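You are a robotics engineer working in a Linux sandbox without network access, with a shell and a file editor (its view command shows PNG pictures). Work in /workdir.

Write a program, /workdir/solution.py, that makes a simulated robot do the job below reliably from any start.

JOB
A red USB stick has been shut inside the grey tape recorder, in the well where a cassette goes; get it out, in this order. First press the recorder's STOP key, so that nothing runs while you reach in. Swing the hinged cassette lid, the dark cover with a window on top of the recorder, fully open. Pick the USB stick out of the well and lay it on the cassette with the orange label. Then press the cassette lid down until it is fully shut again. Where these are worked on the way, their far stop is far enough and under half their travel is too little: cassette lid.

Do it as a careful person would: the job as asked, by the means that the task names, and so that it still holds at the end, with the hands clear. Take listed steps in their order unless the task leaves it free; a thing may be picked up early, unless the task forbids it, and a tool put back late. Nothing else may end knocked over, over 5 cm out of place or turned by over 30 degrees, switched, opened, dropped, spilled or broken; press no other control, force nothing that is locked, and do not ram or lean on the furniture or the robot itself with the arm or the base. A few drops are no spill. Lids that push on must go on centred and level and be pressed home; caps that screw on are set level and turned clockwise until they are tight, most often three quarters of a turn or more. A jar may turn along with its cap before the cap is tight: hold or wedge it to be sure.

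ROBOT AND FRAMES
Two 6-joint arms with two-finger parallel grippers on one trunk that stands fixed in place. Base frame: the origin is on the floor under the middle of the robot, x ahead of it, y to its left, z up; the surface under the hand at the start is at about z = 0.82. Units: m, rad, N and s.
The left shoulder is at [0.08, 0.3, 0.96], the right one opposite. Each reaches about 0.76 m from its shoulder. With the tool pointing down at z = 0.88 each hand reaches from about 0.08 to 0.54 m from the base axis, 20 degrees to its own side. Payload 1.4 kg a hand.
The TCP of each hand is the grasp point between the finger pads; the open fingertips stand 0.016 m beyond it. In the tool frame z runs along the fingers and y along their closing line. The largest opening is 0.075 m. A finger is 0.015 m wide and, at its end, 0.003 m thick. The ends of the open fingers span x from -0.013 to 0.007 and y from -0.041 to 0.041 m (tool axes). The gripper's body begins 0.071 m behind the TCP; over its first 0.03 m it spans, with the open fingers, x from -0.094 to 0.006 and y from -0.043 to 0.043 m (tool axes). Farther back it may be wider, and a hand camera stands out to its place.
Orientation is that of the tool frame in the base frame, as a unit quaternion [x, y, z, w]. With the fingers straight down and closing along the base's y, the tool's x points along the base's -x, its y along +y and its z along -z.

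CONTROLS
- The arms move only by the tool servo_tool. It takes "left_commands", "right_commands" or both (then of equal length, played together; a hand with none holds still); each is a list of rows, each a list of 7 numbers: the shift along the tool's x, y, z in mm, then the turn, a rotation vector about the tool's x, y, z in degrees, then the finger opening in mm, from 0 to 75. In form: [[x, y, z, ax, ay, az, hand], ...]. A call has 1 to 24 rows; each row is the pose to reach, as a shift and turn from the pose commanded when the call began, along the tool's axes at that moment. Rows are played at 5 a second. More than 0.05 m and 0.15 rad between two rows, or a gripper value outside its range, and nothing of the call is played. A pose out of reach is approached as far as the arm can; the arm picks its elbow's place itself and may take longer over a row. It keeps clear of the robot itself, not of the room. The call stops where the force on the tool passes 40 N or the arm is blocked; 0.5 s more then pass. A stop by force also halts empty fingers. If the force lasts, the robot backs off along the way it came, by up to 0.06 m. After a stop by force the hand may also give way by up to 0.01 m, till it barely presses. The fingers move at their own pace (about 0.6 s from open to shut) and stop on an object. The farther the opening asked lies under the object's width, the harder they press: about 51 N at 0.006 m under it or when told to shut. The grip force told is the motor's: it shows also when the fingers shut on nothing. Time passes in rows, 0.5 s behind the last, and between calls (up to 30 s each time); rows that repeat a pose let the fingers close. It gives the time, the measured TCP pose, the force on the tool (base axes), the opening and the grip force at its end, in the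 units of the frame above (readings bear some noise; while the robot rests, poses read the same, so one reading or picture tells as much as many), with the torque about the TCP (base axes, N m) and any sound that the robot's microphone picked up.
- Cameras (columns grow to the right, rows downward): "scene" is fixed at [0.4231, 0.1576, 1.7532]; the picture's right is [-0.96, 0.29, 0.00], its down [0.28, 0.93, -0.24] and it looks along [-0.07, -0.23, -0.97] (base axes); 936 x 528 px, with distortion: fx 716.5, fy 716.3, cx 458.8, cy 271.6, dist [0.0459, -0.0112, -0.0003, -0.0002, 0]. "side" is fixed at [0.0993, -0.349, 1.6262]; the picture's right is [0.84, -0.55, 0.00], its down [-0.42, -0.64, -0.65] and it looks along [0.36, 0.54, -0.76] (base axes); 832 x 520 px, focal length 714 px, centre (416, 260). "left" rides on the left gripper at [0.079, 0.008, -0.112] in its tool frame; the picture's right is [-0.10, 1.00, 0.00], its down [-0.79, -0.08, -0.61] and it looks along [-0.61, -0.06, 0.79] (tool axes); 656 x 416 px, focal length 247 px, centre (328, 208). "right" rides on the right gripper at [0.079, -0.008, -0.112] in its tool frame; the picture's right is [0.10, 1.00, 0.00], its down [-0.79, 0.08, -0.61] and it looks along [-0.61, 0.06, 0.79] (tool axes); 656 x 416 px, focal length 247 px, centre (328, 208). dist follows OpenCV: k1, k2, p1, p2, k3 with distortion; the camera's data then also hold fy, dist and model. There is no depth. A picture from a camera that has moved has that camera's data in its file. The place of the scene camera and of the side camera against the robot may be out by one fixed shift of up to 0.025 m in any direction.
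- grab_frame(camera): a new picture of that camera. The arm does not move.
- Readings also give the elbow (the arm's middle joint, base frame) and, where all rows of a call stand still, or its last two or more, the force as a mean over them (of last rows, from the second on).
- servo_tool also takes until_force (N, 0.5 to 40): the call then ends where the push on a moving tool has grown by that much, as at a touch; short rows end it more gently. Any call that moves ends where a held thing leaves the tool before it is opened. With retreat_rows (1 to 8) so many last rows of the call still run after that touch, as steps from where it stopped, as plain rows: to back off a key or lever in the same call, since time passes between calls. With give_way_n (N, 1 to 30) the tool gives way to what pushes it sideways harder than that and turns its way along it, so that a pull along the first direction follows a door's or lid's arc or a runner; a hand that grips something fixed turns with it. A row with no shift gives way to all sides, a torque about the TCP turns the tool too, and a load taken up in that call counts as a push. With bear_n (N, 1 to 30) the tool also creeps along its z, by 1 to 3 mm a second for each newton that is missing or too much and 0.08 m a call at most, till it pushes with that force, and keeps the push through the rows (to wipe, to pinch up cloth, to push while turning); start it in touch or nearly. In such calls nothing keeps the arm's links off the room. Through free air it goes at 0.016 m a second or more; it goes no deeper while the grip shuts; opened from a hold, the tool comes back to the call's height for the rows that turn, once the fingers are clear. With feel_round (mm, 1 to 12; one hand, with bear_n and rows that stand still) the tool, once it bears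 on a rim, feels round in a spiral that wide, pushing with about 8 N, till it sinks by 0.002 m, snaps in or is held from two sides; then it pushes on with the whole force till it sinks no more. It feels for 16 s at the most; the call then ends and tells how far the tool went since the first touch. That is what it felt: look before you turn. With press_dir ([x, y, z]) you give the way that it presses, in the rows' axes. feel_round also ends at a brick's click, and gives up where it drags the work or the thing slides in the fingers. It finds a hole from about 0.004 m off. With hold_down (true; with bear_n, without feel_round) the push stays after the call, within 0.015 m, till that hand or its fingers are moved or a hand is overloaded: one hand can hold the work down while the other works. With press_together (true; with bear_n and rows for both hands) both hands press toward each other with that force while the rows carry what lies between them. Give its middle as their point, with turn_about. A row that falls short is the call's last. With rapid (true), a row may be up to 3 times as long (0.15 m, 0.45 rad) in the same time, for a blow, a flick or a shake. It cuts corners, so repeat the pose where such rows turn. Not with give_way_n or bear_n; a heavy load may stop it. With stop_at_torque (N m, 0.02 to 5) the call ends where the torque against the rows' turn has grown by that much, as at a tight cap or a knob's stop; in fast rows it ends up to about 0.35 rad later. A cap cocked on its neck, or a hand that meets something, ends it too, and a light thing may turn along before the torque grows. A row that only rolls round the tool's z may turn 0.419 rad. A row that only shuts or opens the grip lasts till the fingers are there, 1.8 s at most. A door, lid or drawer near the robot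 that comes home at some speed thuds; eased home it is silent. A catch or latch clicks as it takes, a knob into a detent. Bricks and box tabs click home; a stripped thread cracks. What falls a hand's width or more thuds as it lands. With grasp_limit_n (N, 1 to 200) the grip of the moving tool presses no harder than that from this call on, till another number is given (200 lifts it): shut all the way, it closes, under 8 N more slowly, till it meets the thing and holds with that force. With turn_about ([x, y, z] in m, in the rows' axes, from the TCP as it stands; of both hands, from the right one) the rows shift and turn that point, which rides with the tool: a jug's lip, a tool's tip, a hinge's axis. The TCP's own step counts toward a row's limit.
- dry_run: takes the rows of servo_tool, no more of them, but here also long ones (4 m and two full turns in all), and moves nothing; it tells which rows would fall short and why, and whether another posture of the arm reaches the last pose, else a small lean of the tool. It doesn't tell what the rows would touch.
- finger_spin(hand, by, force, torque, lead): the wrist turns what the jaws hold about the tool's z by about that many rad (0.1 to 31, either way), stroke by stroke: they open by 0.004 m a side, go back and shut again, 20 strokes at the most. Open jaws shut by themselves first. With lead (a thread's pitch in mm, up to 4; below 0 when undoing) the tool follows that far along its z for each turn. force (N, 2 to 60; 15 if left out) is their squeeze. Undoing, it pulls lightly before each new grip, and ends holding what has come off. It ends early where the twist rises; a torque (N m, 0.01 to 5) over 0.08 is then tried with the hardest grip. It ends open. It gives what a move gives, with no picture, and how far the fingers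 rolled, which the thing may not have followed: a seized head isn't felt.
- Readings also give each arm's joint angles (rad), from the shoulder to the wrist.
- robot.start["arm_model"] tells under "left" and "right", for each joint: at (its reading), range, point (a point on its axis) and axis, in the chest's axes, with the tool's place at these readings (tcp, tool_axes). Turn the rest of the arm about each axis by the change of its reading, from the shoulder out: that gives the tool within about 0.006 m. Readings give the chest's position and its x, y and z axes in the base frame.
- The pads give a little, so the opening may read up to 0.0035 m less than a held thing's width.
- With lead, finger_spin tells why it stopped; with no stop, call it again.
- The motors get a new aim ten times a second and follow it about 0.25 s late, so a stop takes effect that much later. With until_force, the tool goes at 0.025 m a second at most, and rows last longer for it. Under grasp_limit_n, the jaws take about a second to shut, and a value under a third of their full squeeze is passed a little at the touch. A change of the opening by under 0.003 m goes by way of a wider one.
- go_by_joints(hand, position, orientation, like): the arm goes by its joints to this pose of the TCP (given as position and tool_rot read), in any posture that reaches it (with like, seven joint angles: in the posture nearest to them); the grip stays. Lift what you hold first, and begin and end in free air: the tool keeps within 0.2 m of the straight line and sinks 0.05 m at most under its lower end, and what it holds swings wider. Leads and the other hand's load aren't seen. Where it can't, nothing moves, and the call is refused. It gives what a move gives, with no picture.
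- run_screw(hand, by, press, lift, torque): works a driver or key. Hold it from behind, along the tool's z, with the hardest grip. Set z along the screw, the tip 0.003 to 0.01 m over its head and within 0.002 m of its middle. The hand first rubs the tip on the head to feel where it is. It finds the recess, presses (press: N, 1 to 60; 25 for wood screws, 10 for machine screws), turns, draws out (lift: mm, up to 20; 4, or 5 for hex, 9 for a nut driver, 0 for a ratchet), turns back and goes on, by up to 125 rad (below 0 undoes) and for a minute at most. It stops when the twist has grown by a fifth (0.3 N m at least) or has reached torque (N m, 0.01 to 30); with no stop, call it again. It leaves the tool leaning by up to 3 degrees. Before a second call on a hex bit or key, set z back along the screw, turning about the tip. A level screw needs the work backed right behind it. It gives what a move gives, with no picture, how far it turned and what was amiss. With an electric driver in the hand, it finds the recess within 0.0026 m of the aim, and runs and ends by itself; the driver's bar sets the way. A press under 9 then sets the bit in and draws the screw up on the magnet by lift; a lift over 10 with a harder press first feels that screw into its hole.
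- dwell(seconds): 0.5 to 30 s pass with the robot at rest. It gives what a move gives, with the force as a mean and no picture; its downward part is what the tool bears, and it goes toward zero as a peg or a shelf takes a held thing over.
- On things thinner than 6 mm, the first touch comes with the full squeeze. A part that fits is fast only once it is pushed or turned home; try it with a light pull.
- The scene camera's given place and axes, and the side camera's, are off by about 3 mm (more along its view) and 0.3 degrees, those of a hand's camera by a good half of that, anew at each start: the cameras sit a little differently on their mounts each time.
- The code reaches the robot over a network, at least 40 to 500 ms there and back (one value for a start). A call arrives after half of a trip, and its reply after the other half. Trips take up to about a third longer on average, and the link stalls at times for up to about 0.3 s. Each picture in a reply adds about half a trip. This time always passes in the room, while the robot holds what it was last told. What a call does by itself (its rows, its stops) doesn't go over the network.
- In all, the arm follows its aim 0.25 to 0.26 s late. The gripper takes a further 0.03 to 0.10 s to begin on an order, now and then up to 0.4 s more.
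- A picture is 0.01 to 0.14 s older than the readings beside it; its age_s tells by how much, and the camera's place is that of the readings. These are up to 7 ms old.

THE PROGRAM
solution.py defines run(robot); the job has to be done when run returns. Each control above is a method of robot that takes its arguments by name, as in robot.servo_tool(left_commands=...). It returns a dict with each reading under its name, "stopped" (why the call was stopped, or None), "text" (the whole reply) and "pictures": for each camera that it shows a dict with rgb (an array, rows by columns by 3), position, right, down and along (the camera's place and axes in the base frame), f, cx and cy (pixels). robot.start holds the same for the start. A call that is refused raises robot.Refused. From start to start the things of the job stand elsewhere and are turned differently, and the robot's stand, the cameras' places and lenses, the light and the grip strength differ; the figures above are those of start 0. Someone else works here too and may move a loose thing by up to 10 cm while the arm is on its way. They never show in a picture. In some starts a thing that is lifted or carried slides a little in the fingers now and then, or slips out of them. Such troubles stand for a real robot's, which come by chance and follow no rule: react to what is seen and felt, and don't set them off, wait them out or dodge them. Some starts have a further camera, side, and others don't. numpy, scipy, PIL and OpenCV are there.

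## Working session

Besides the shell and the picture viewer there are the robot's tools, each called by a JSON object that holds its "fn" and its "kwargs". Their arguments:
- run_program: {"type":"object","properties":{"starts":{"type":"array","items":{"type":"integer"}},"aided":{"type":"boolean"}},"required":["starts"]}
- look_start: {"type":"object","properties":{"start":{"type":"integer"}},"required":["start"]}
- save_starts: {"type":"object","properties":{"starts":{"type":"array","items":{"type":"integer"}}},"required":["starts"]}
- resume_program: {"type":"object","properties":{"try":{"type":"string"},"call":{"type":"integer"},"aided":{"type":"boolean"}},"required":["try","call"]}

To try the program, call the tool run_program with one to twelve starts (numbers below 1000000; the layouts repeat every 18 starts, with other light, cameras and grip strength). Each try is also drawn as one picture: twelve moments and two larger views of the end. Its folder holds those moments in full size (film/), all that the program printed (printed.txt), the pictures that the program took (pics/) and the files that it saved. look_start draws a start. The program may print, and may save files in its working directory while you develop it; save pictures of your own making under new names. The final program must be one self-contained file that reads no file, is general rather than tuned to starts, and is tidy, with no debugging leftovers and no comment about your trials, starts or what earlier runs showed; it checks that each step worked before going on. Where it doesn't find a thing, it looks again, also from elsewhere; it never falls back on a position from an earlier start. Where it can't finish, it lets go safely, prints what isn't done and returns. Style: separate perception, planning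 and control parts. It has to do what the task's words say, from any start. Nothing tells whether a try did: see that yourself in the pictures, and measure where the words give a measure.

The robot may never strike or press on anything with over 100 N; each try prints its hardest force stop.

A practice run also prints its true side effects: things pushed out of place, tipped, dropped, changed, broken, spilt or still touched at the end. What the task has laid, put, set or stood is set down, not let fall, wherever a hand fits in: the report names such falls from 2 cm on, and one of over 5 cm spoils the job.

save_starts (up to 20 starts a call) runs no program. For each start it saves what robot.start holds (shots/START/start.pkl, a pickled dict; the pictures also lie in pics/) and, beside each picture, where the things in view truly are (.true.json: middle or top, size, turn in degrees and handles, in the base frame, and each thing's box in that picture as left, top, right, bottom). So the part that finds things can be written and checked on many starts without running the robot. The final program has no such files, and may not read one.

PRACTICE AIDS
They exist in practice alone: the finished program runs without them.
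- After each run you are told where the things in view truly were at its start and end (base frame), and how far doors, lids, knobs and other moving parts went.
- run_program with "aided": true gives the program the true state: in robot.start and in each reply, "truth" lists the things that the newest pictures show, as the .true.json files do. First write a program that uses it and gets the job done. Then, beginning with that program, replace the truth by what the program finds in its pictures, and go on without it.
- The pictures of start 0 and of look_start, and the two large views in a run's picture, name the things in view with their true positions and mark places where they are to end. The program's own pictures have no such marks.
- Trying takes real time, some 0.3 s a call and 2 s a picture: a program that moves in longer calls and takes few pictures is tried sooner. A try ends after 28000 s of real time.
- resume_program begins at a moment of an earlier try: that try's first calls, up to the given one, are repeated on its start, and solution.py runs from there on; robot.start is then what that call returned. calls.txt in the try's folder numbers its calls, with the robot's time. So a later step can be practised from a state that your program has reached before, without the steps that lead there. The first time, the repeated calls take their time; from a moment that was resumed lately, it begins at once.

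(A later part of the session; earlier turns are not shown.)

{"fn": "run_program", "kwargs": {"starts": [2000,2001,2002,2003,2004,2005,2006,2007,2008], "aided": false}}

```text
start 2000: the program ran to its end; ended at 141 s after 105 calls; force stops 0; side effects: none; picture: runs/014_start2000/film.png
truly, at the start (base frame, m): tape stop key middle [0.393, 0.113, 0.868], slid to -0.0 (shut 0.0, open 0.002); cassette lid middle [0.491, 0.13, 0.873], turned to -0.0 degrees (shut 0.0, open 105.0); usb stick middle [0.491, 0.135, 0.862], turned -89.0 degrees; orange cassette middle [0.468, -0.1, 0.825], turned -52.0 degrees; tape play key middle [0.393, 0.181, 0.868], slid to -0.0 (shut 0.0, open 0.002); crumpled lyric sheet middle [0.54, 0.305, 0.841], turned -90.0 degrees; tape rewind key middle [0.393, 0.147, 0.868], slid to -0.0 (shut 0.0, open 0.002); green-tipped rechargeable cell middle [0.554, -0.292, 0.827], turned -82.0 degrees; green-tipped rechargeable cell middle [0.563, -0.332, 0.827], turned -102.0 degrees; tape recorder middle [0.5, 0.13, 0.849], turned -90.0 degrees; tape record key middle [0.393, 0.079, 0.868], slid to -0.0 (shut 0.0, open 0.002); tape volume knob middle [0.432, 0.078, 0.871], turned to 135.0 degrees (shut 0.0, open 270.0); guitar pick middle [0.628, -0.366, 0.821], turned -60.0 degrees; tempo knob middle [0.664, -0.266, 0.853], turned to 68.0 degrees (shut 0.0, open 270.0); metronome start key middle [0.66, -0.229, 0.847], slid to -0.0 (shut 0.0, open 0.002); metronome middle [0.68, -0.25, 0.833], turned -90.0 degrees
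truly, at the end (base frame, m): tape stop key middle [0.393, 0.113, 0.868], slid to -0.0 (shut 0.0, open 0.002); cassette lid middle [0.491, 0.13, 0.873], turned to -0.0 degrees (shut 0.0, open 105.0); usb stick middle [0.468, -0.101, 0.835], turned -44.0 degrees; orange cassette middle [0.468, -0.1, 0.825], turned -52.0 degrees; tape play key middle [0.393, 0.181, 0.868], slid to -0.0 (shut 0.0, open 0.002); tape rewind key middle [0.393, 0.147, 0.868], slid to -0.0 (shut 0.0, open 0.002); crumpled lyric sheet middle [0.54, 0.305, 0.841], turned -90.0 degrees; tape record key middle [0.393, 0.079, 0.868], slid to -0.0 (shut 0.0, open 0.002); headphone plug middle [0.55, -0.418, 0.826], turned -90.0 degrees; tape volume knob middle [0.432, 0.078, 0.871], turned to 135.0 degrees (shut 0.0, open 270.0); tape recorder middle [0.5, 0.13, 0.849], turned -90.0 degrees; green-tipped rechargeable cell middle [0.563, -0.332, 0.827], turned -102.0 degrees; green-tipped rechargeable cell middle [0.554, -0.292, 0.827], turned -82.0 degrees; headphone cord middle [0.596, -0.523, 0.823]; guitar pick middle [0.628, -0.366, 0.821], turned -60.0 degrees; tempo knob middle [0.664, -0.266, 0.853], turned to 68.0 degrees (shut 0.0, open 270.0)
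truly, parts that move: tape stop key slides from 0 (shut) to 2 (open) mm: -0 at the start, -0 to 2 on the way, -0 at the end; cassette lid turns from 0 (shut) to 105 (open) degrees: -0 at the start, -0 to 105 on the way, -0 at the end; tape play key slides from 0 (shut) to 2 (open) mm: -0 at the start, -0 to -0 on the way, -0 at the end; tape rewind key slides from 0 (shut) to 2 (open) mm: -0 at the start, -0 to -0 on the way, -0 at the end; tape record key slides from 0 (shut) to 2 (open) mm: -0 at the start, -0 to -0 on the way, -0 at the end; tape volume knob turns from 0 (shut) to 270 (open) degrees: 135 at the start, 135 to 135 on the way, 135 at the end; tempo knob turns from 0 (shut) to 270 (open) degrees: 68 at the start, 68 to 68 on the way, 68 at the end; metronome start key slides from 0 (shut) to 2 (open) mm: -0 at the start, -0 to -0 on the way, -0 at the end
Done: find the things
Done: press STOP
Done: open the lid
Done: lay the stick on the cassette
Done: shut the lid
Done: see that the stick is still in place

start 2001: the program ran to its end; ended at 135 s after 110 calls; force stops 0; side effects: none; picture: runs/014_start2001/film.png
truly, at the start (base frame, m): tape stop key middle [0.393, 0.113, 0.868], slid to -0.0 (shut 0.0, open 0.002); cassette lid middle [0.491, 0.13, 0.873], turned to -0.0 degrees (shut 0.0, open 105.0); usb stick middle [0.491, 0.135, 0.862], turned -89.0 degrees; orange cassette middle [0.323, -0.086, 0.825], turned -62.0 degrees; tape play key middle [0.393, 0.181, 0.868], slid to -0.0 (shut 0.0, open 0.002); crumpled lyric sheet middle [0.54, 0.305, 0.841], turned -90.0 degrees; tape rewind key middle [0.393, 0.147, 0.868], slid to -0.0 (shut 0.0, open 0.002); green-tipped rechargeable cell middle [0.554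, -0.292, 0.827], turned -82.0 degrees; green-tipped rechargeable cell middle [0.563, -0.332, 0.827], turned -102.0 degrees; tape recorder middle [0.5, 0.13, 0.849], turned -90.0 degrees; tape record key middle [0.393, 0.079, 0.868], slid to -0.0 (shut 0.0, open 0.002); tape volume knob middle [0.432, 0.078, 0.871], turned to 135.0 degrees (shut 0.0, open 270.0); tempo knob middle [0.664, -0.266, 0.853], turned to 68.0 degrees (shut 0.0, open 270.0); metronome start key middle [0.66, -0.229, 0.847], slid to -0.0 (shut 0.0, open 0.002); yellow lead plug middle [0.568, -0.07, 0.826], turned -90.0 degrees; metronome middle [0.68, -0.25, 0.833], turned -90.0 degrees
truly, at the end (base frame, m): tape stop key middle [0.393, 0.113, 0.868], slid to -0.0 (shut 0.0, open 0.002); cassette lid middle [0.492, 0.13, 0.873], turned to -0.0 degrees (shut 0.0, open 105.0); usb stick middle [0.325, -0.09, 0.835], turned -55.0 degrees; orange cassette middle [0.323, -0.086, 0.825], turned -62.0 degrees; tape play key middle [0.393, 0.181, 0.868], slid to -0.0 (shut 0.0, open 0.002); tape rewind key middle [0.393, 0.147, 0.868], slid to -0.0 (shut 0.0, open 0.002); crumpled lyric sheet middle [0.54, 0.305, 0.841], turned -90.0 degrees; tape record key middle [0.393, 0.079, 0.868], slid to -0.0 (shut 0.0, open 0.002); tape volume knob middle [0.432, 0.078, 0.871], turned to 135.0 degrees (shut 0.0, open 270.0); headphone plug middle [0.55, -0.418, 0.826], turned -90.0 degrees; tape recorder middle [0.5, 0.13, 0.849], turned -90.0 degrees; green-tipped rechargeable cell middle [0.563, -0.332, 0.827], turned -102.0 degrees; green-tipped rechargeable cell middle [0.554, -0.292, 0.827], turned -82.0 degrees; headphone cord middle [0.596, -0.523, 0.823]; guitar pick middle [0.628, -0.366,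 0.821], turned -60.0 degrees; tempo knob middle [0.664, -0.266, 0.853], turned to 68.0 degrees (shut 0.0, open 270.0)
truly, parts that move: tape stop key slides from 0 (shut) to 2 (open) mm: -0 at the start, -0 to 2 on the way, -0 at the end; cassette lid turns from 0 (shut) to 105 (open) degrees: -0 at the start, -0 to 105 on the way, -0 at the end; tape play key slides from 0 (shut) to 2 (open) mm: -0 at the start, -0 to -0 on the way, -0 at the end; tape rewind key slides from 0 (shut) to 2 (open) mm: -0 at the start, -0 to -0 on the way, -0 at the end; tape record key slides from 0 (shut) to 2 (open) mm: -0 at the start, -0 to -0 on the way, -0 at the end; tape volume knob turns from 0 (shut) to 270 (open) degrees: 135 at the start, 135 to 135 on the way, 135 at the end; tempo knob turns from 0 (shut) to 270 (open) degrees: 68 at the start, 68 to 68 on the way, 68 at the end; metronome start key slides from 0 (shut) to 2 (open) mm: -0 at the start, -0 to -0 on the way, -0 at the end
Done: find the things
Done: press STOP
Done: open the lid
Done: lay the stick on the cassette
Done: shut the lid
Done: see that the stick is still in place

start 2002: the program ran to its end; ended at 146 s after 113 calls; force stops 0; side effects: none; picture: runs/014_start2002/film.png
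truly, at the start (base frame, m): tape stop key middle [0.443, 0.063, 0.868], slid to -0.0 (shut 0.0, open 0.002); cassette lid middle [0.541, 0.08, 0.873], turned to -0.0 degrees (shut 0.0, open 105.0); usb stick middle [0.541, 0.085, 0.862], turned -89.0 degrees; orange cassette middle [0.504, -0.092, 0.825], turned 161.0 degrees; tape play key middle [0.443, 0.131, 0.868], slid to -0.0 (shut 0.0, open 0.002); crumpled lyric sheet middle [0.59, 0.255, 0.841], turned -90.0 degrees; tape rewind key middle [0.443, 0.097, 0.868], slid to -0.0 (shut 0.0, open 0.002); green-tipped rechargeable cell middle [0.604, -0.342, 0.827], turned -82.0 degrees; green-tipped rechargeable cell middle [0.613, -0.382, 0.827], turned -102.0 degrees; tape recorder middle [0.55, 0.08, 0.849], turned -90.0 degrees; tape record key middle [0.443, 0.029, 0.868], slid to -0.0 (shut 0.0, open 0.002); tape volume knob middle [0.482, 0.028, 0.871], turned to 135.0 degrees (shut 0.0, open 270.0); yellow lead plug middle [0.618, -0.12, 0.826], turned -90.0 degrees; metronome start key middle [0.71, -0.279, 0.847], slid to -0.0 (shut 0.0, open 0.002); tempo knob middle [0.714, -0.316, 0.853], turned to 68.0 degrees (shut 0.0, open 270.0); metronome middle [0.73, -0.3, 0.833], turned -90.0 degrees
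truly, at the end (base frame, m): tape stop key middle [0.443, 0.063, 0.868], slid to -0.0 (shut 0.0, open 0.002); cassette lid middle [0.541, 0.08, 0.873], turned to -0.0 degrees (shut 0.0, open 105.0); usb stick middle [0.504, -0.093, 0.835], turned -26.0 degrees; orange cassette middle [0.504, -0.092, 0.825], turned 161.0 degrees; tape play key middle [0.443, 0.131, 0.868], slid to -0.0 (shut 0.0, open 0.002); tape rewind key middle [0.443, 0.097, 0.868], slid to -0.0 (shut 0.0, open 0.002); crumpled lyric sheet middle [0.59, 0.255, 0.841], turned -90.0 degrees; headphone plug middle [0.6, -0.468, 0.826], turned -90.0 degrees; tape record key middle [0.443, 0.029, 0.868], slid to -0.0 (shut 0.0, open 0.002); green-tipped rechargeable cell middle [0.604, -0.342, 0.827], turned -82.0 degrees; green-tipped rechargeable cell middle [0.613, -0.382, 0.827], turned -102.0 degrees; tape volume knob middle [0.482, 0.028, 0.871], turned to 135.0 degrees (shut 0.0, open 270.0); tape recorder middle [0.55, 0.08, 0.849], turned -90.0 degrees; guitar pick middle [0.678, -0.416, 0.821], turned -60.0 degrees; headphone cord middle [0.646, -0.573, 0.823]; tempo knob middle [0.714, -0.316, 0.853], turned to 68.0 degrees (shut 0.0, open 270.0)
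truly, parts that move: tape stop key slides from 0 (shut) to 2 (open) mm: -0 at the start, -0 to 2 on the way, -0 at the end; cassette lid turns from 0 (shut) to 105 (open) degrees: -0 at the start, -0 to 105 on the way, -0 at the end; tape play key slides from 0 (shut) to 2 (open) mm: -0 at the start, -0 to -0 on the way, -0 at the end; tape rewind key slides from 0 (shut) to 2 (open) mm: -0 at the start, -0 to -0 on the way, -0 at the end; tape record key slides from 0 (shut) to 2 (open) mm: -0 at the start, -0 to -0 on the way, -0 at the end; tape volume knob turns from 0 (shut) to 270 (open) degrees: 135 at the start, 135 to 135 on the way, 135 at the end; metronome start key slides from 0 (shut) to 2 (open) mm: -0 at the start, -0 to -0 on the way, -0 at the end; tempo knob turns from 0 (shut) to 270 (open) degrees: 68 at the start, 68 to 68 on the way, 68 at the end
Done: find the things
Done: press STOP
Done: open the lid
Done: lay the stick on the cassette
Done: shut the lid
Done: see that the stick is still in place

start 2003: the program ran to its end; ended at 177 s after 111 calls; force stops 0; side effects: none; picture: runs/014_start2003/film.png
truly, at the start (base frame, m): tape stop key middle [0.443, 0.063, 0.868], slid to -0.0 (shut 0.0, open 0.002); cassette lid middle [0.541, 0.08, 0.873], turned to -0.0 degrees (shut 0.0, open 105.0); usb stick middle [0.541, 0.085, 0.862], turned -89.0 degrees; orange cassette middle [0.431, -0.192, 0.825], turned -58.0 degrees; tape play key middle [0.443, 0.131, 0.868], slid to -0.0 (shut 0.0, open 0.002); crumpled lyric sheet middle [0.59, 0.255, 0.841], turned -90.0 degrees; tape rewind key middle [0.443, 0.097, 0.868], slid to -0.0 (shut 0.0, open 0.002); green-tipped rechargeable cell middle [0.604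, -0.342, 0.827], turned -82.0 degrees; green-tipped rechargeable cell middle [0.613, -0.382, 0.827], turned -102.0 degrees; tape recorder middle [0.55, 0.08, 0.849], turned -90.0 degrees; tape record key middle [0.443, 0.029, 0.868], slid to -0.0 (shut 0.0, open 0.002); tape volume knob middle [0.482, 0.028, 0.871], turned to 135.0 degrees (shut 0.0, open 270.0); yellow lead plug middle [0.618, -0.12, 0.826], turned -90.0 degrees; guitar pick middle [0.678, -0.416, 0.821], turned -60.0 degrees; metronome start key middle [0.71, -0.279, 0.847], slid to -0.0 (shut 0.0, open 0.002); tempo knob middle [0.714, -0.316, 0.853], turned to 68.0 degrees (shut 0.0, open 270.0)
truly, at the end (base frame, m): tape stop key middle [0.443, 0.063, 0.868], slid to -0.0 (shut 0.0, open 0.002); cassette lid middle [0.541, 0.08, 0.873], turned to -0.0 degrees (shut 0.0, open 105.0); usb stick middle [0.42, -0.189, 0.835], turned -53.0 degrees; orange cassette middle [0.423, -0.19, 0.825], turned -59.0 degrees; tape play key middle [0.443, 0.131, 0.868], slid to -0.0 (shut 0.0, open 0.002); tape rewind key middle [0.443, 0.097, 0.868], slid to -0.0 (shut 0.0, open 0.002); crumpled lyric sheet middle [0.59, 0.255, 0.841], turned -90.0 degrees; tape record key middle [0.443, 0.029, 0.868], slid to -0.0 (shut 0.0, open 0.002); headphone plug middle [0.6, -0.468, 0.826], turned -90.0 degrees; green-tipped rechargeable cell middle [0.604, -0.342, 0.827], turned -82.0 degrees; green-tipped rechargeable cell middle [0.613, -0.382, 0.827], turned -102.0 degrees; tape volume knob middle [0.482, 0.028, 0.871], turned to 135.0 degrees (shut 0.0, open 270.0); tape recorder middle [0.55, 0.08, 0.849], turned -90.0 degrees; guitar pick middle [0.678, -0.416, 0.821], turned -60.0 degrees; headphone cord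 middle [0.646, -0.573, 0.823]; tempo knob middle [0.714, -0.316, 0.853], turned to 68.0 degrees (shut 0.0, open 270.0)
truly, parts that move: tape stop key slides from 0 (shut) to 2 (open) mm: -0 at the start, -0 to 2 on the way, -0 at the end; cassette lid turns from 0 (shut) to 105 (open) degrees: -0 at the start, -0 to 105 on the way, -0 at the end; tape play key slides from 0 (shut) to 2 (open) mm: -0 at the start, -0 to -0 on the way, -0 at the end; tape rewind key slides from 0 (shut) to 2 (open) mm: -0 at the start, -0 to -0 on the way, -0 at the end; tape record key slides from 0 (shut) to 2 (open) mm: -0 at the start, -0 to -0 on the way, -0 at the end; tape volume knob turns from 0 (shut) to 270 (open) degrees: 135 at the start, 135 to 135 on the way, 135 at the end; metronome start key slides from 0 (shut) to 2 (open) mm: -0 at the start, -0 to -0 on the way, -0 at the end; tempo knob turns from 0 (shut) to 270 (open) degrees: 68 at the start, 68 to 68 on the way, 68 at the end
Done: find the things
Done: press STOP
Done: open the lid
Done: lay the stick on the cassette
Done: shut the lid
Done: see that the stick is still in place

start 2004: the program ran to its end; ended at 149 s after 108 calls; force stops 0; side effects: none; picture: runs/014_start2004/film.png
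truly, at the start (base frame, m): tape stop key middle [0.443, 0.063, 0.868], slid to -0.0 (shut 0.0, open 0.002); cassette lid middle [0.541, 0.08, 0.873], turned to -0.0 degrees (shut 0.0, open 105.0); usb stick middle [0.541, 0.085, 0.862], turned -89.0 degrees; orange cassette middle [0.339, -0.105, 0.825], turned 115.0 degrees; tape play key middle [0.443, 0.131, 0.868], slid to -0.0 (shut 0.0, open 0.002); crumpled lyric sheet middle [0.59, 0.255, 0.841], turned -90.0 degrees; tape rewind key middle [0.443, 0.097, 0.868], slid to -0.0 (shut 0.0, open 0.002); green-tipped rechargeable cell middle [0.604, -0.342, 0.827], turned -82.0 degrees; headphone plug middle [0.6, -0.468, 0.826], turned -90.0 degrees; tape recorder middle [0.55, 0.08, 0.849], turned -90.0 degrees; tape record key middle [0.443, 0.029, 0.868], slid to -0.0 (shut 0.0, open 0.002); tape volume knob middle [0.482, 0.028, 0.871], turned to 135.0 degrees (shut 0.0, open 270.0); yellow lead plug middle [0.618, -0.12, 0.826], turned -90.0 degrees; metronome start key middle [0.71, -0.279, 0.847], slid to -0.0 (shut 0.0, open 0.002); tempo knob middle [0.714, -0.316, 0.853], turned to 68.0 degrees (shut 0.0, open 270.0); metronome middle [0.73, -0.3, 0.833], turned -90.0 degrees
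truly, at the end (base frame, m): tape stop key middle [0.443, 0.063, 0.868], slid to -0.0 (shut 0.0, open 0.002); cassette lid middle [0.541, 0.08, 0.873], turned to -0.0 degrees (shut 0.0, open 105.0); usb stick middle [0.342, -0.11, 0.835], turned -57.0 degrees; orange cassette middle [0.339, -0.105, 0.825], turned 115.0 degrees; tape play key middle [0.443, 0.131, 0.868], slid to -0.0 (shut 0.0, open 0.002); tape rewind key middle [0.443, 0.097, 0.868], slid to -0.0 (shut 0.0, open 0.002); crumpled lyric sheet middle [0.59, 0.255, 0.841], turned -90.0 degrees; tape record key middle [0.443, 0.029, 0.868], slid to -0.0 (shut 0.0, open 0.002); green-tipped rechargeable cell middle [0.604, -0.342, 0.827], turned -82.0 degrees; headphone plug middle [0.6, -0.468, 0.826], turned -90.0 degrees; green-tipped rechargeable cell middle [0.613, -0.382, 0.827], turned -102.0 degrees; tape volume knob middle [0.482, 0.028, 0.871], turned to 135.0 degrees (shut 0.0, open 270.0); tape recorder middle [0.55, 0.08, 0.849], turned -90.0 degrees; guitar pick middle [0.678, -0.416, 0.821], turned -60.0 degrees; headphone cord middle [0.646, -0.573, 0.823]; tempo knob middle [0.714, -0.316, 0.853], turned to 68.0 degrees (shut 0.0, open 270.0)
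truly, parts that move: tape stop key slides from 0 (shut) to 2 (open) mm: -0 at the start, -0 to 2 on the way, -0 at the end; cassette lid turns from 0 (shut) to 105 (open) degrees: -0 at the start, -0 to 105 on the way, -0 at the end; tape play key slides from 0 (shut) to 2 (open) mm: -0 at the start, -0 to -0 on the way, -0 at the end; tape rewind key slides from 0 (shut) to 2 (open) mm: -0 at the start, -0 to -0 on the way, -0 at the end; tape record key slides from 0 (shut) to 2 (open) mm: -0 at the start, -0 to -0 on the way, -0 at the end; tape volume knob turns from 0 (shut) to 270 (open) degrees: 135 at the start, 135 to 135 on the way, 135 at the end; metronome start key slides from 0 (shut) to 2 (open) mm: -0 at the start, -0 to -0 on the way, -0 at the end; tempo knob turns from 0 (shut) to 270 (open) degrees: 68 at the start, 68 to 68 on the way, 68 at the end
Done: find the things
Done: press STOP
Done: open the lid
Done: lay the stick on the cassette
Done: shut the lid
Done: see that the stick is still in place

start 2005: the program ran to its end; ended at 150 s after 115 calls; force stops 0; side effects: none; picture: runs/014_start2005/film.png
truly, at the start (base frame, m): tape stop key middle [0.393, 0.063, 0.868], slid to -0.0 (shut 0.0, open 0.002); cassette lid middle [0.491, 0.08, 0.873], turned to -0.0 degrees (shut 0.0, open 105.0); usb stick middle [0.491, 0.085, 0.862], turned -89.0 degrees; orange cassette middle [0.369, -0.08, 0.825], turned 62.0 degrees; crumpled lyric sheet middle [0.54, 0.255, 0.841], turned -90.0 degrees; tape play key middle [0.393, 0.131, 0.868], slid to -0.0 (shut 0.0, open 0.002); green-tipped rechargeable cell middle [0.554, -0.342, 0.827], turned -82.0 degrees; green-tipped rechargeable cell middle [0.563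, -0.382, 0.827], turned -102.0 degrees; tape rewind key middle [0.393, 0.097, 0.868], slid to -0.0 (shut 0.0, open 0.002); headphone plug middle [0.55, -0.468, 0.826], turned -90.0 degrees; tape recorder middle [0.5, 0.08, 0.849], turned -90.0 degrees; yellow lead plug middle [0.568, -0.12, 0.826], turned -90.0 degrees; metronome start key middle [0.66, -0.279, 0.847], slid to -0.0 (shut 0.0, open 0.002); guitar pick middle [0.628, -0.416, 0.821], turned -60.0 degrees; tempo knob middle [0.664, -0.316, 0.853], turned to 68.0 degrees (shut 0.0, open 270.0); tape record key middle [0.393, 0.029, 0.868], slid to -0.0 (shut 0.0, open 0.002)
truly, at the end (base frame, m): tape stop key middle [0.393, 0.063, 0.868], slid to -0.0 (shut 0.0, open 0.002); cassette lid middle [0.491, 0.08, 0.873], turned to -0.0 degrees (shut 0.0, open 105.0); usb stick middle [0.359, -0.084, 0.835], turned -114.0 degrees; orange cassette middle [0.368, -0.08, 0.825], turned 62.0 degrees; tape play key middle [0.393, 0.131, 0.868], slid to -0.0 (shut 0.0, open 0.002); tape rewind key middle [0.393, 0.097, 0.868], slid to -0.0 (shut 0.0, open 0.002); crumpled lyric sheet middle [0.54, 0.255, 0.841], turned -90.0 degrees; headphone plug middle [0.55, -0.468, 0.826], turned -90.0 degrees; green-tipped rechargeable cell middle [0.554, -0.342, 0.827], turned -82.0 degrees; green-tipped rechargeable cell middle [0.563, -0.382, 0.827], turned -102.0 degrees; tape record key middle [0.393, 0.029, 0.868], slid to -0.0 (shut 0.0, open 0.002); tape volume knob middle [0.432, 0.028, 0.871], turned to 135.0 degrees (shut 0.0, open 270.0); tape recorder middle [0.5, 0.08, 0.849], turned -90.0 degrees; guitar pick middle [0.628, -0.416, 0.821], turned -60.0 degrees; headphone cord middle [0.596, -0.573, 0.823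]; tempo knob middle [0.664, -0.316, 0.853], turned to 68.0 degrees (shut 0.0, open 270.0)
truly, parts that move: tape stop key slides from 0 (shut) to 2 (open) mm: -0 at the start, -0 to 2 on the way, -0 at the end; cassette lid turns from 0 (shut) to 105 (open) degrees: -0 at the start, -0 to 105 on the way, -0 at the end; tape play key slides from 0 (shut) to 2 (open) mm: -0 at the start, -0 to -0 on the way, -0 at the end; tape rewind key slides from 0 (shut) to 2 (open) mm: -0 at the start, -0 to -0 on the way, -0 at the end; metronome start key slides from 0 (shut) to 2 (open) mm: -0 at the start, -0 to -0 on the way, -0 at the end; tempo knob turns from 0 (shut) to 270 (open) degrees: 68 at the start, 68 to 68 on the way, 68 at the end; tape record key slides from 0 (shut) to 2 (open) mm: -0 at the start, -0 to -0 on the way, -0 at the end; tape volume knob turns from 0 (shut) to 270 (open) degrees: 135 at the start, 135 to 135 on the way, 135 at the end
Done: find the things
Done: press STOP
Done: open the lid
Done: lay the stick on the cassette
Done: shut the lid
Done: see that the stick is still in place

start 2006: the program ran to its end; ended at 129 s after 114 calls; force stops 0; side effects: none; picture: runs/014_start2006/film.png
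truly, at the start (base frame, m): tape stop key middle [0.443, 0.113, 0.868], slid to -0.0 (shut 0.0, open 0.002); cassette lid middle [0.541, 0.13, 0.873], turned to -0.0 degrees (shut 0.0, open 105.0); usb stick middle [0.541, 0.135, 0.862], turned -89.0 degrees; orange cassette middle [0.438, -0.103, 0.825], turned 116.0 degrees; tape play key middle [0.443, 0.181, 0.868], slid to -0.0 (shut 0.0, open 0.002); tape rewind key middle [0.443, 0.147, 0.868], slid to -0.0 (shut 0.0, open 0.002); crumpled lyric sheet middle [0.59, 0.305, 0.841], turned -90.0 degrees; green-tipped rechargeable cell middle [0.604, -0.292, 0.827], turned -82.0 degrees; tape record key middle [0.443, 0.079, 0.868], slid to -0.0 (shut 0.0, open 0.002); tape recorder middle [0.55, 0.13, 0.849], turned -90.0 degrees; tape volume knob middle [0.482, 0.078, 0.871], turned to 135.0 degrees (shut 0.0, open 270.0); guitar pick middle [0.678, -0.366, 0.821], turned -60.0 degrees; tempo knob middle [0.714, -0.266, 0.853], turned to 68.0 degrees (shut 0.0, open 270.0); metronome start key middle [0.71, -0.229, 0.847], slid to -0.0 (shut 0.0, open 0.002); yellow lead plug middle [0.618, -0.07, 0.826], turned -90.0 degrees; headphone cord middle [0.646, -0.523, 0.823]
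truly, at the end (base frame, m): tape stop key middle [0.443, 0.113, 0.868], slid to -0.0 (shut 0.0, open 0.002); cassette lid middle [0.542, 0.13, 0.873], turned to -0.0 degrees (shut 0.0, open 105.0); usb stick middle [0.442, -0.106, 0.835], turned -60.0 degrees; orange cassette middle [0.439, -0.104, 0.825], turned 116.0 degrees; tape play key middle [0.443, 0.181, 0.868], slid to -0.0 (shut 0.0, open 0.002); tape rewind key middle [0.443, 0.147, 0.868], slid to -0.0 (shut 0.0, open 0.002); tape record key middle [0.443, 0.079, 0.868], slid to -0.0 (shut 0.0, open 0.002); tape volume knob middle [0.482, 0.078, 0.871], turned to 135.0 degrees (shut 0.0, open 270.0); crumpled lyric sheet middle [0.59, 0.305, 0.841], turned -90.0 degrees; tape recorder middle [0.55, 0.13, 0.849], turned -90.0 degrees; headphone plug middle [0.6, -0.418, 0.826], turned -90.0 degrees; green-tipped rechargeable cell middle [0.613, -0.332, 0.827], turned -102.0 degrees; green-tipped rechargeable cell middle [0.604, -0.292, 0.827], turned -82.0 degrees; headphone cord middle [0.646, -0.523, 0.823]; guitar pick middle [0.678, -0.366, 0.821], turned -60.0 degrees; red lead plug middle [0.608, 0.01, 0.826], turned -90.0 degrees
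truly, parts that move: tape stop key slides from 0 (shut) to 2 (open) mm: -0 at the start, -0 to 2 on the way, -0 at the end; cassette lid turns from 0 (shut) to 105 (open) degrees: -0 at the start, -0 to 105 on the way, -0 at the end; tape play key slides from 0 (shut) to 2 (open) mm: -0 at the start, -0 to -0 on the way, -0 at the end; tape rewind key slides from 0 (shut) to 2 (open) mm: -0 at the start, -0 to -0 on the way, -0 at the end; tape record key slides from 0 (shut) to 2 (open) mm: -0 at the start, -0 to -0 on the way, -0 at the end; tape volume knob turns from 0 (shut) to 270 (open) degrees: 135 at the start, 135 to 135 on the way, 135 at the end; tempo knob turns from 0 (shut) to 270 (open) degrees: 68 at the start, 68 to 68 on the way, 68 at the end; metronome start key slides from 0 (shut) to 2 (open) mm: -0 at the start, -0 to -0 on the way, -0 at the end
Done: find the things
Done: press STOP
Done: open the lid
Done: lay the stick on the cassette
Done: shut the lid
Done: see that the stick is still in place

start 2007: the program ran to its end; ended at 118 s after 107 calls; force stops 0; side effects: none; picture: runs/014_start2007/film.png
truly, at the start (base frame, m): tape stop key middle [0.443, 0.163, 0.868], slid to -0.0 (shut 0.0, open 0.002); cassette lid middle [0.541, 0.18, 0.873], turned to -0.0 degrees (shut 0.0, open 105.0); usb stick middle [0.541, 0.185, 0.862], turned -89.0 degrees; orange cassette middle [0.508, -0.075, 0.825], turned 141.0 degrees; tape play key middle [0.443, 0.231, 0.868], slid to -0.0 (shut 0.0, open 0.002); tape rewind key middle [0.443, 0.197, 0.868], slid to -0.0 (shut 0.0, open 0.002); tape record key middle [0.443, 0.129, 0.868], slid to -0.0 (shut 0.0, open 0.002); tape volume knob middle [0.482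, 0.128, 0.871], turned to 135.0 degrees (shut 0.0, open 270.0); tape recorder middle [0.55, 0.18, 0.849], turned -90.0 degrees; crumpled lyric sheet middle [0.59, 0.355, 0.841], turned -90.0 degrees; headphone plug middle [0.6, -0.368, 0.826], turned -90.0 degrees; green-tipped rechargeable cell middle [0.604, -0.242, 0.827], turned -82.0 degrees; green-tipped rechargeable cell middle [0.613, -0.282, 0.827], turned -102.0 degrees; guitar pick middle [0.678, -0.316, 0.821], turned -60.0 degrees; headphone cord middle [0.646, -0.473, 0.823]; red lead plug middle [0.608, 0.06, 0.826], turned -90.0 degrees
truly, at the end (base frame, m): tape stop key middle [0.443, 0.163, 0.868], slid to -0.0 (shut 0.0, open 0.002); cassette lid middle [0.541, 0.18, 0.873], turned to -0.0 degrees (shut 0.0, open 105.0); usb stick middle [0.508, -0.077, 0.835], turned -39.0 degrees; orange cassette middle [0.508, -0.075, 0.825], turned 141.0 degrees; tape play key middle [0.443, 0.231, 0.868], slid to -0.0 (shut 0.0, open 0.002); tape rewind key middle [0.443, 0.197, 0.868], slid to -0.0 (shut 0.0, open 0.002); tape record key middle [0.443, 0.129, 0.868], slid to -0.0 (shut 0.0, open 0.002); tape volume knob middle [0.482, 0.128, 0.871], turned to 135.0 degrees (shut 0.0, open 270.0); tape recorder middle [0.55, 0.18, 0.849], turned -90.0 degrees; crumpled lyric sheet middle [0.59, 0.355, 0.841], turned -90.0 degrees; headphone plug middle [0.6, -0.368, 0.826], turned -90.0 degrees; green-tipped rechargeable cell middle [0.613, -0.282, 0.827], turned -102.0 degrees; green-tipped rechargeable cell middle [0.604, -0.242, 0.827], turned -82.0 degrees; headphone cord middle [0.646, -0.473, 0.823]; guitar pick middle [0.678, -0.316, 0.821], turned -60.0 degrees; red lead plug middle [0.608,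 0.06, 0.826], turned -90.0 degrees
truly, parts that move: tape stop key slides from 0 (shut) to 2 (open) mm: -0 at the start, -0 to 2 on the way, -0 at the end; cassette lid turns from 0 (shut) to 105 (open) degrees: -0 at the start, -0 to 105 on the way, -0 at the end; tape play key slides from 0 (shut) to 2 (open) mm: -0 at the start, -0 to -0 on the way, -0 at the end; tape rewind key slides from 0 (shut) to 2 (open) mm: -0 at the start, -0 to -0 on the way, -0 at the end; tape record key slides from 0 (shut) to 2 (open) mm: -0 at the start, -0 to -0 on the way, -0 at the end; tape volume knob turns from 0 (shut) to 270 (open) degrees: 135 at the start, 135 to 135 on the way, 135 at the end; tempo knob turns from 0 (shut) to 270 (open) degrees: 68 at the start, 68 to 68 on the way, 68 at the end; metronome start key slides from 0 (shut) to 2 (open) mm: -0 at the start, -0 to -0 on the way, -0 at the end
Done: find the things
Done: press STOP
Done: open the lid
Done: lay the stick on the cassette
Done: shut the lid
Done: see that the stick is still in place

start 2008: the program ran to its end; ended at 128 s after 110 calls; force stops 0; side effects: none; picture: runs/014_start2008/film.png
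truly, at the start (base frame, m): tape stop key middle [0.443, 0.163, 0.868], slid to -0.0 (shut 0.0, open 0.002); cassette lid middle [0.541, 0.18, 0.873], turned to -0.0 degrees (shut 0.0, open 105.0); usb stick middle [0.541, 0.185, 0.862], turned -89.0 degrees; orange cassette middle [0.35, -0.08, 0.825], turned -117.0 degrees; tape play key middle [0.443, 0.231, 0.868], slid to -0.0 (shut 0.0, open 0.002); tape rewind key middle [0.443, 0.197, 0.868], slid to -0.0 (shut 0.0, open 0.002); tape record key middle [0.443, 0.129, 0.868], slid to -0.0 (shut 0.0, open 0.002); tape volume knob middle [0.482, 0.128, 0.871], turned to 135.0 degrees (shut 0.0, open 270.0); crumpled lyric sheet middle [0.59, 0.355, 0.841], turned -90.0 degrees; tape recorder middle [0.55, 0.18, 0.849], turned -90.0 degrees; headphone plug middle [0.6, -0.368, 0.826], turned -90.0 degrees; green-tipped rechargeable cell middle [0.604, -0.242, 0.827], turned -82.0 degrees; green-tipped rechargeable cell middle [0.613, -0.282, 0.827], turned -102.0 degrees; guitar pick middle [0.678, -0.316, 0.821], turned -60.0 degrees; headphone cord middle [0.646, -0.473, 0.823]; red lead plug middle [0.608, 0.06, 0.826], turned -90.0 degrees
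truly, at the end (base frame, m): tape stop key middle [0.443, 0.163, 0.868], slid to -0.0 (shut 0.0, open 0.002); cassette lid middle [0.541, 0.18, 0.873], turned to -0.0 degrees (shut 0.0, open 105.0); usb stick middle [0.347, -0.08, 0.835], turned -114.0 degrees; orange cassette middle [0.35, -0.08, 0.825], turned -117.0 degrees; tape play key middle [0.443, 0.231, 0.868], slid to -0.0 (shut 0.0, open 0.002); tape rewind key middle [0.443, 0.197, 0.868], slid to -0.0 (shut 0.0, open 0.002); tape record key middle [0.443, 0.129, 0.868], slid to -0.0 (shut 0.0, open 0.002); tape volume knob middle [0.482, 0.128, 0.871], turned to 135.0 degrees (shut 0.0, open 270.0); tape recorder middle [0.55, 0.18, 0.849], turned -90.0 degrees; crumpled lyric sheet middle [0.59, 0.355, 0.841], turned -90.0 degrees; headphone plug middle [0.6, -0.368, 0.826], turned -90.0 degrees; green-tipped rechargeable cell middle [0.613, -0.282, 0.827], turned -102.0 degrees; green-tipped rechargeable cell middle [0.604, -0.242, 0.827], turned -82.0 degrees; headphone cord middle [0.646, -0.473, 0.823]; guitar pick middle [0.678, -0.316, 0.821], turned -60.0 degrees; red lead plug middle [0.608, 0.06, 0.826], turned -90.0 degrees
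truly, parts that move: tape stop key slides from 0 (shut) to 2 (open) mm: -0 at the start, -0 to 2 on the way, -0 at the end; cassette lid turns from 0 (shut) to 105 (open) degrees: -0 at the start, -0 to 105 on the way, -0 at the end; tape play key slides from 0 (shut) to 2 (open) mm: -0 at the start, -0 to -0 on the way, -0 at the end; tape rewind key slides from 0 (shut) to 2 (open) mm: -0 at the start, -0 to -0 on the way, -0 at the end; tape record key slides from 0 (shut) to 2 (open) mm: -0 at the start, -0 to -0 on the way, -0 at the end; tape volume knob turns from 0 (shut) to 270 (open) degrees: 135 at the start, 135 to 135 on the way, 135 at the end; tempo knob turns from 0 (shut) to 270 (open) degrees: 68 at the start, 68 to 68 on the way, 68 at the end; metronome start key slides from 0 (shut) to 2 (open) mm: -0 at the start, -0 to -0 on the way, -0 at the end
Done: find the things
Done: press STOP
Done: open the lid
Done: lay the stick on the cassette
Done: shut the lid
Done: see that the stick is still in place
```

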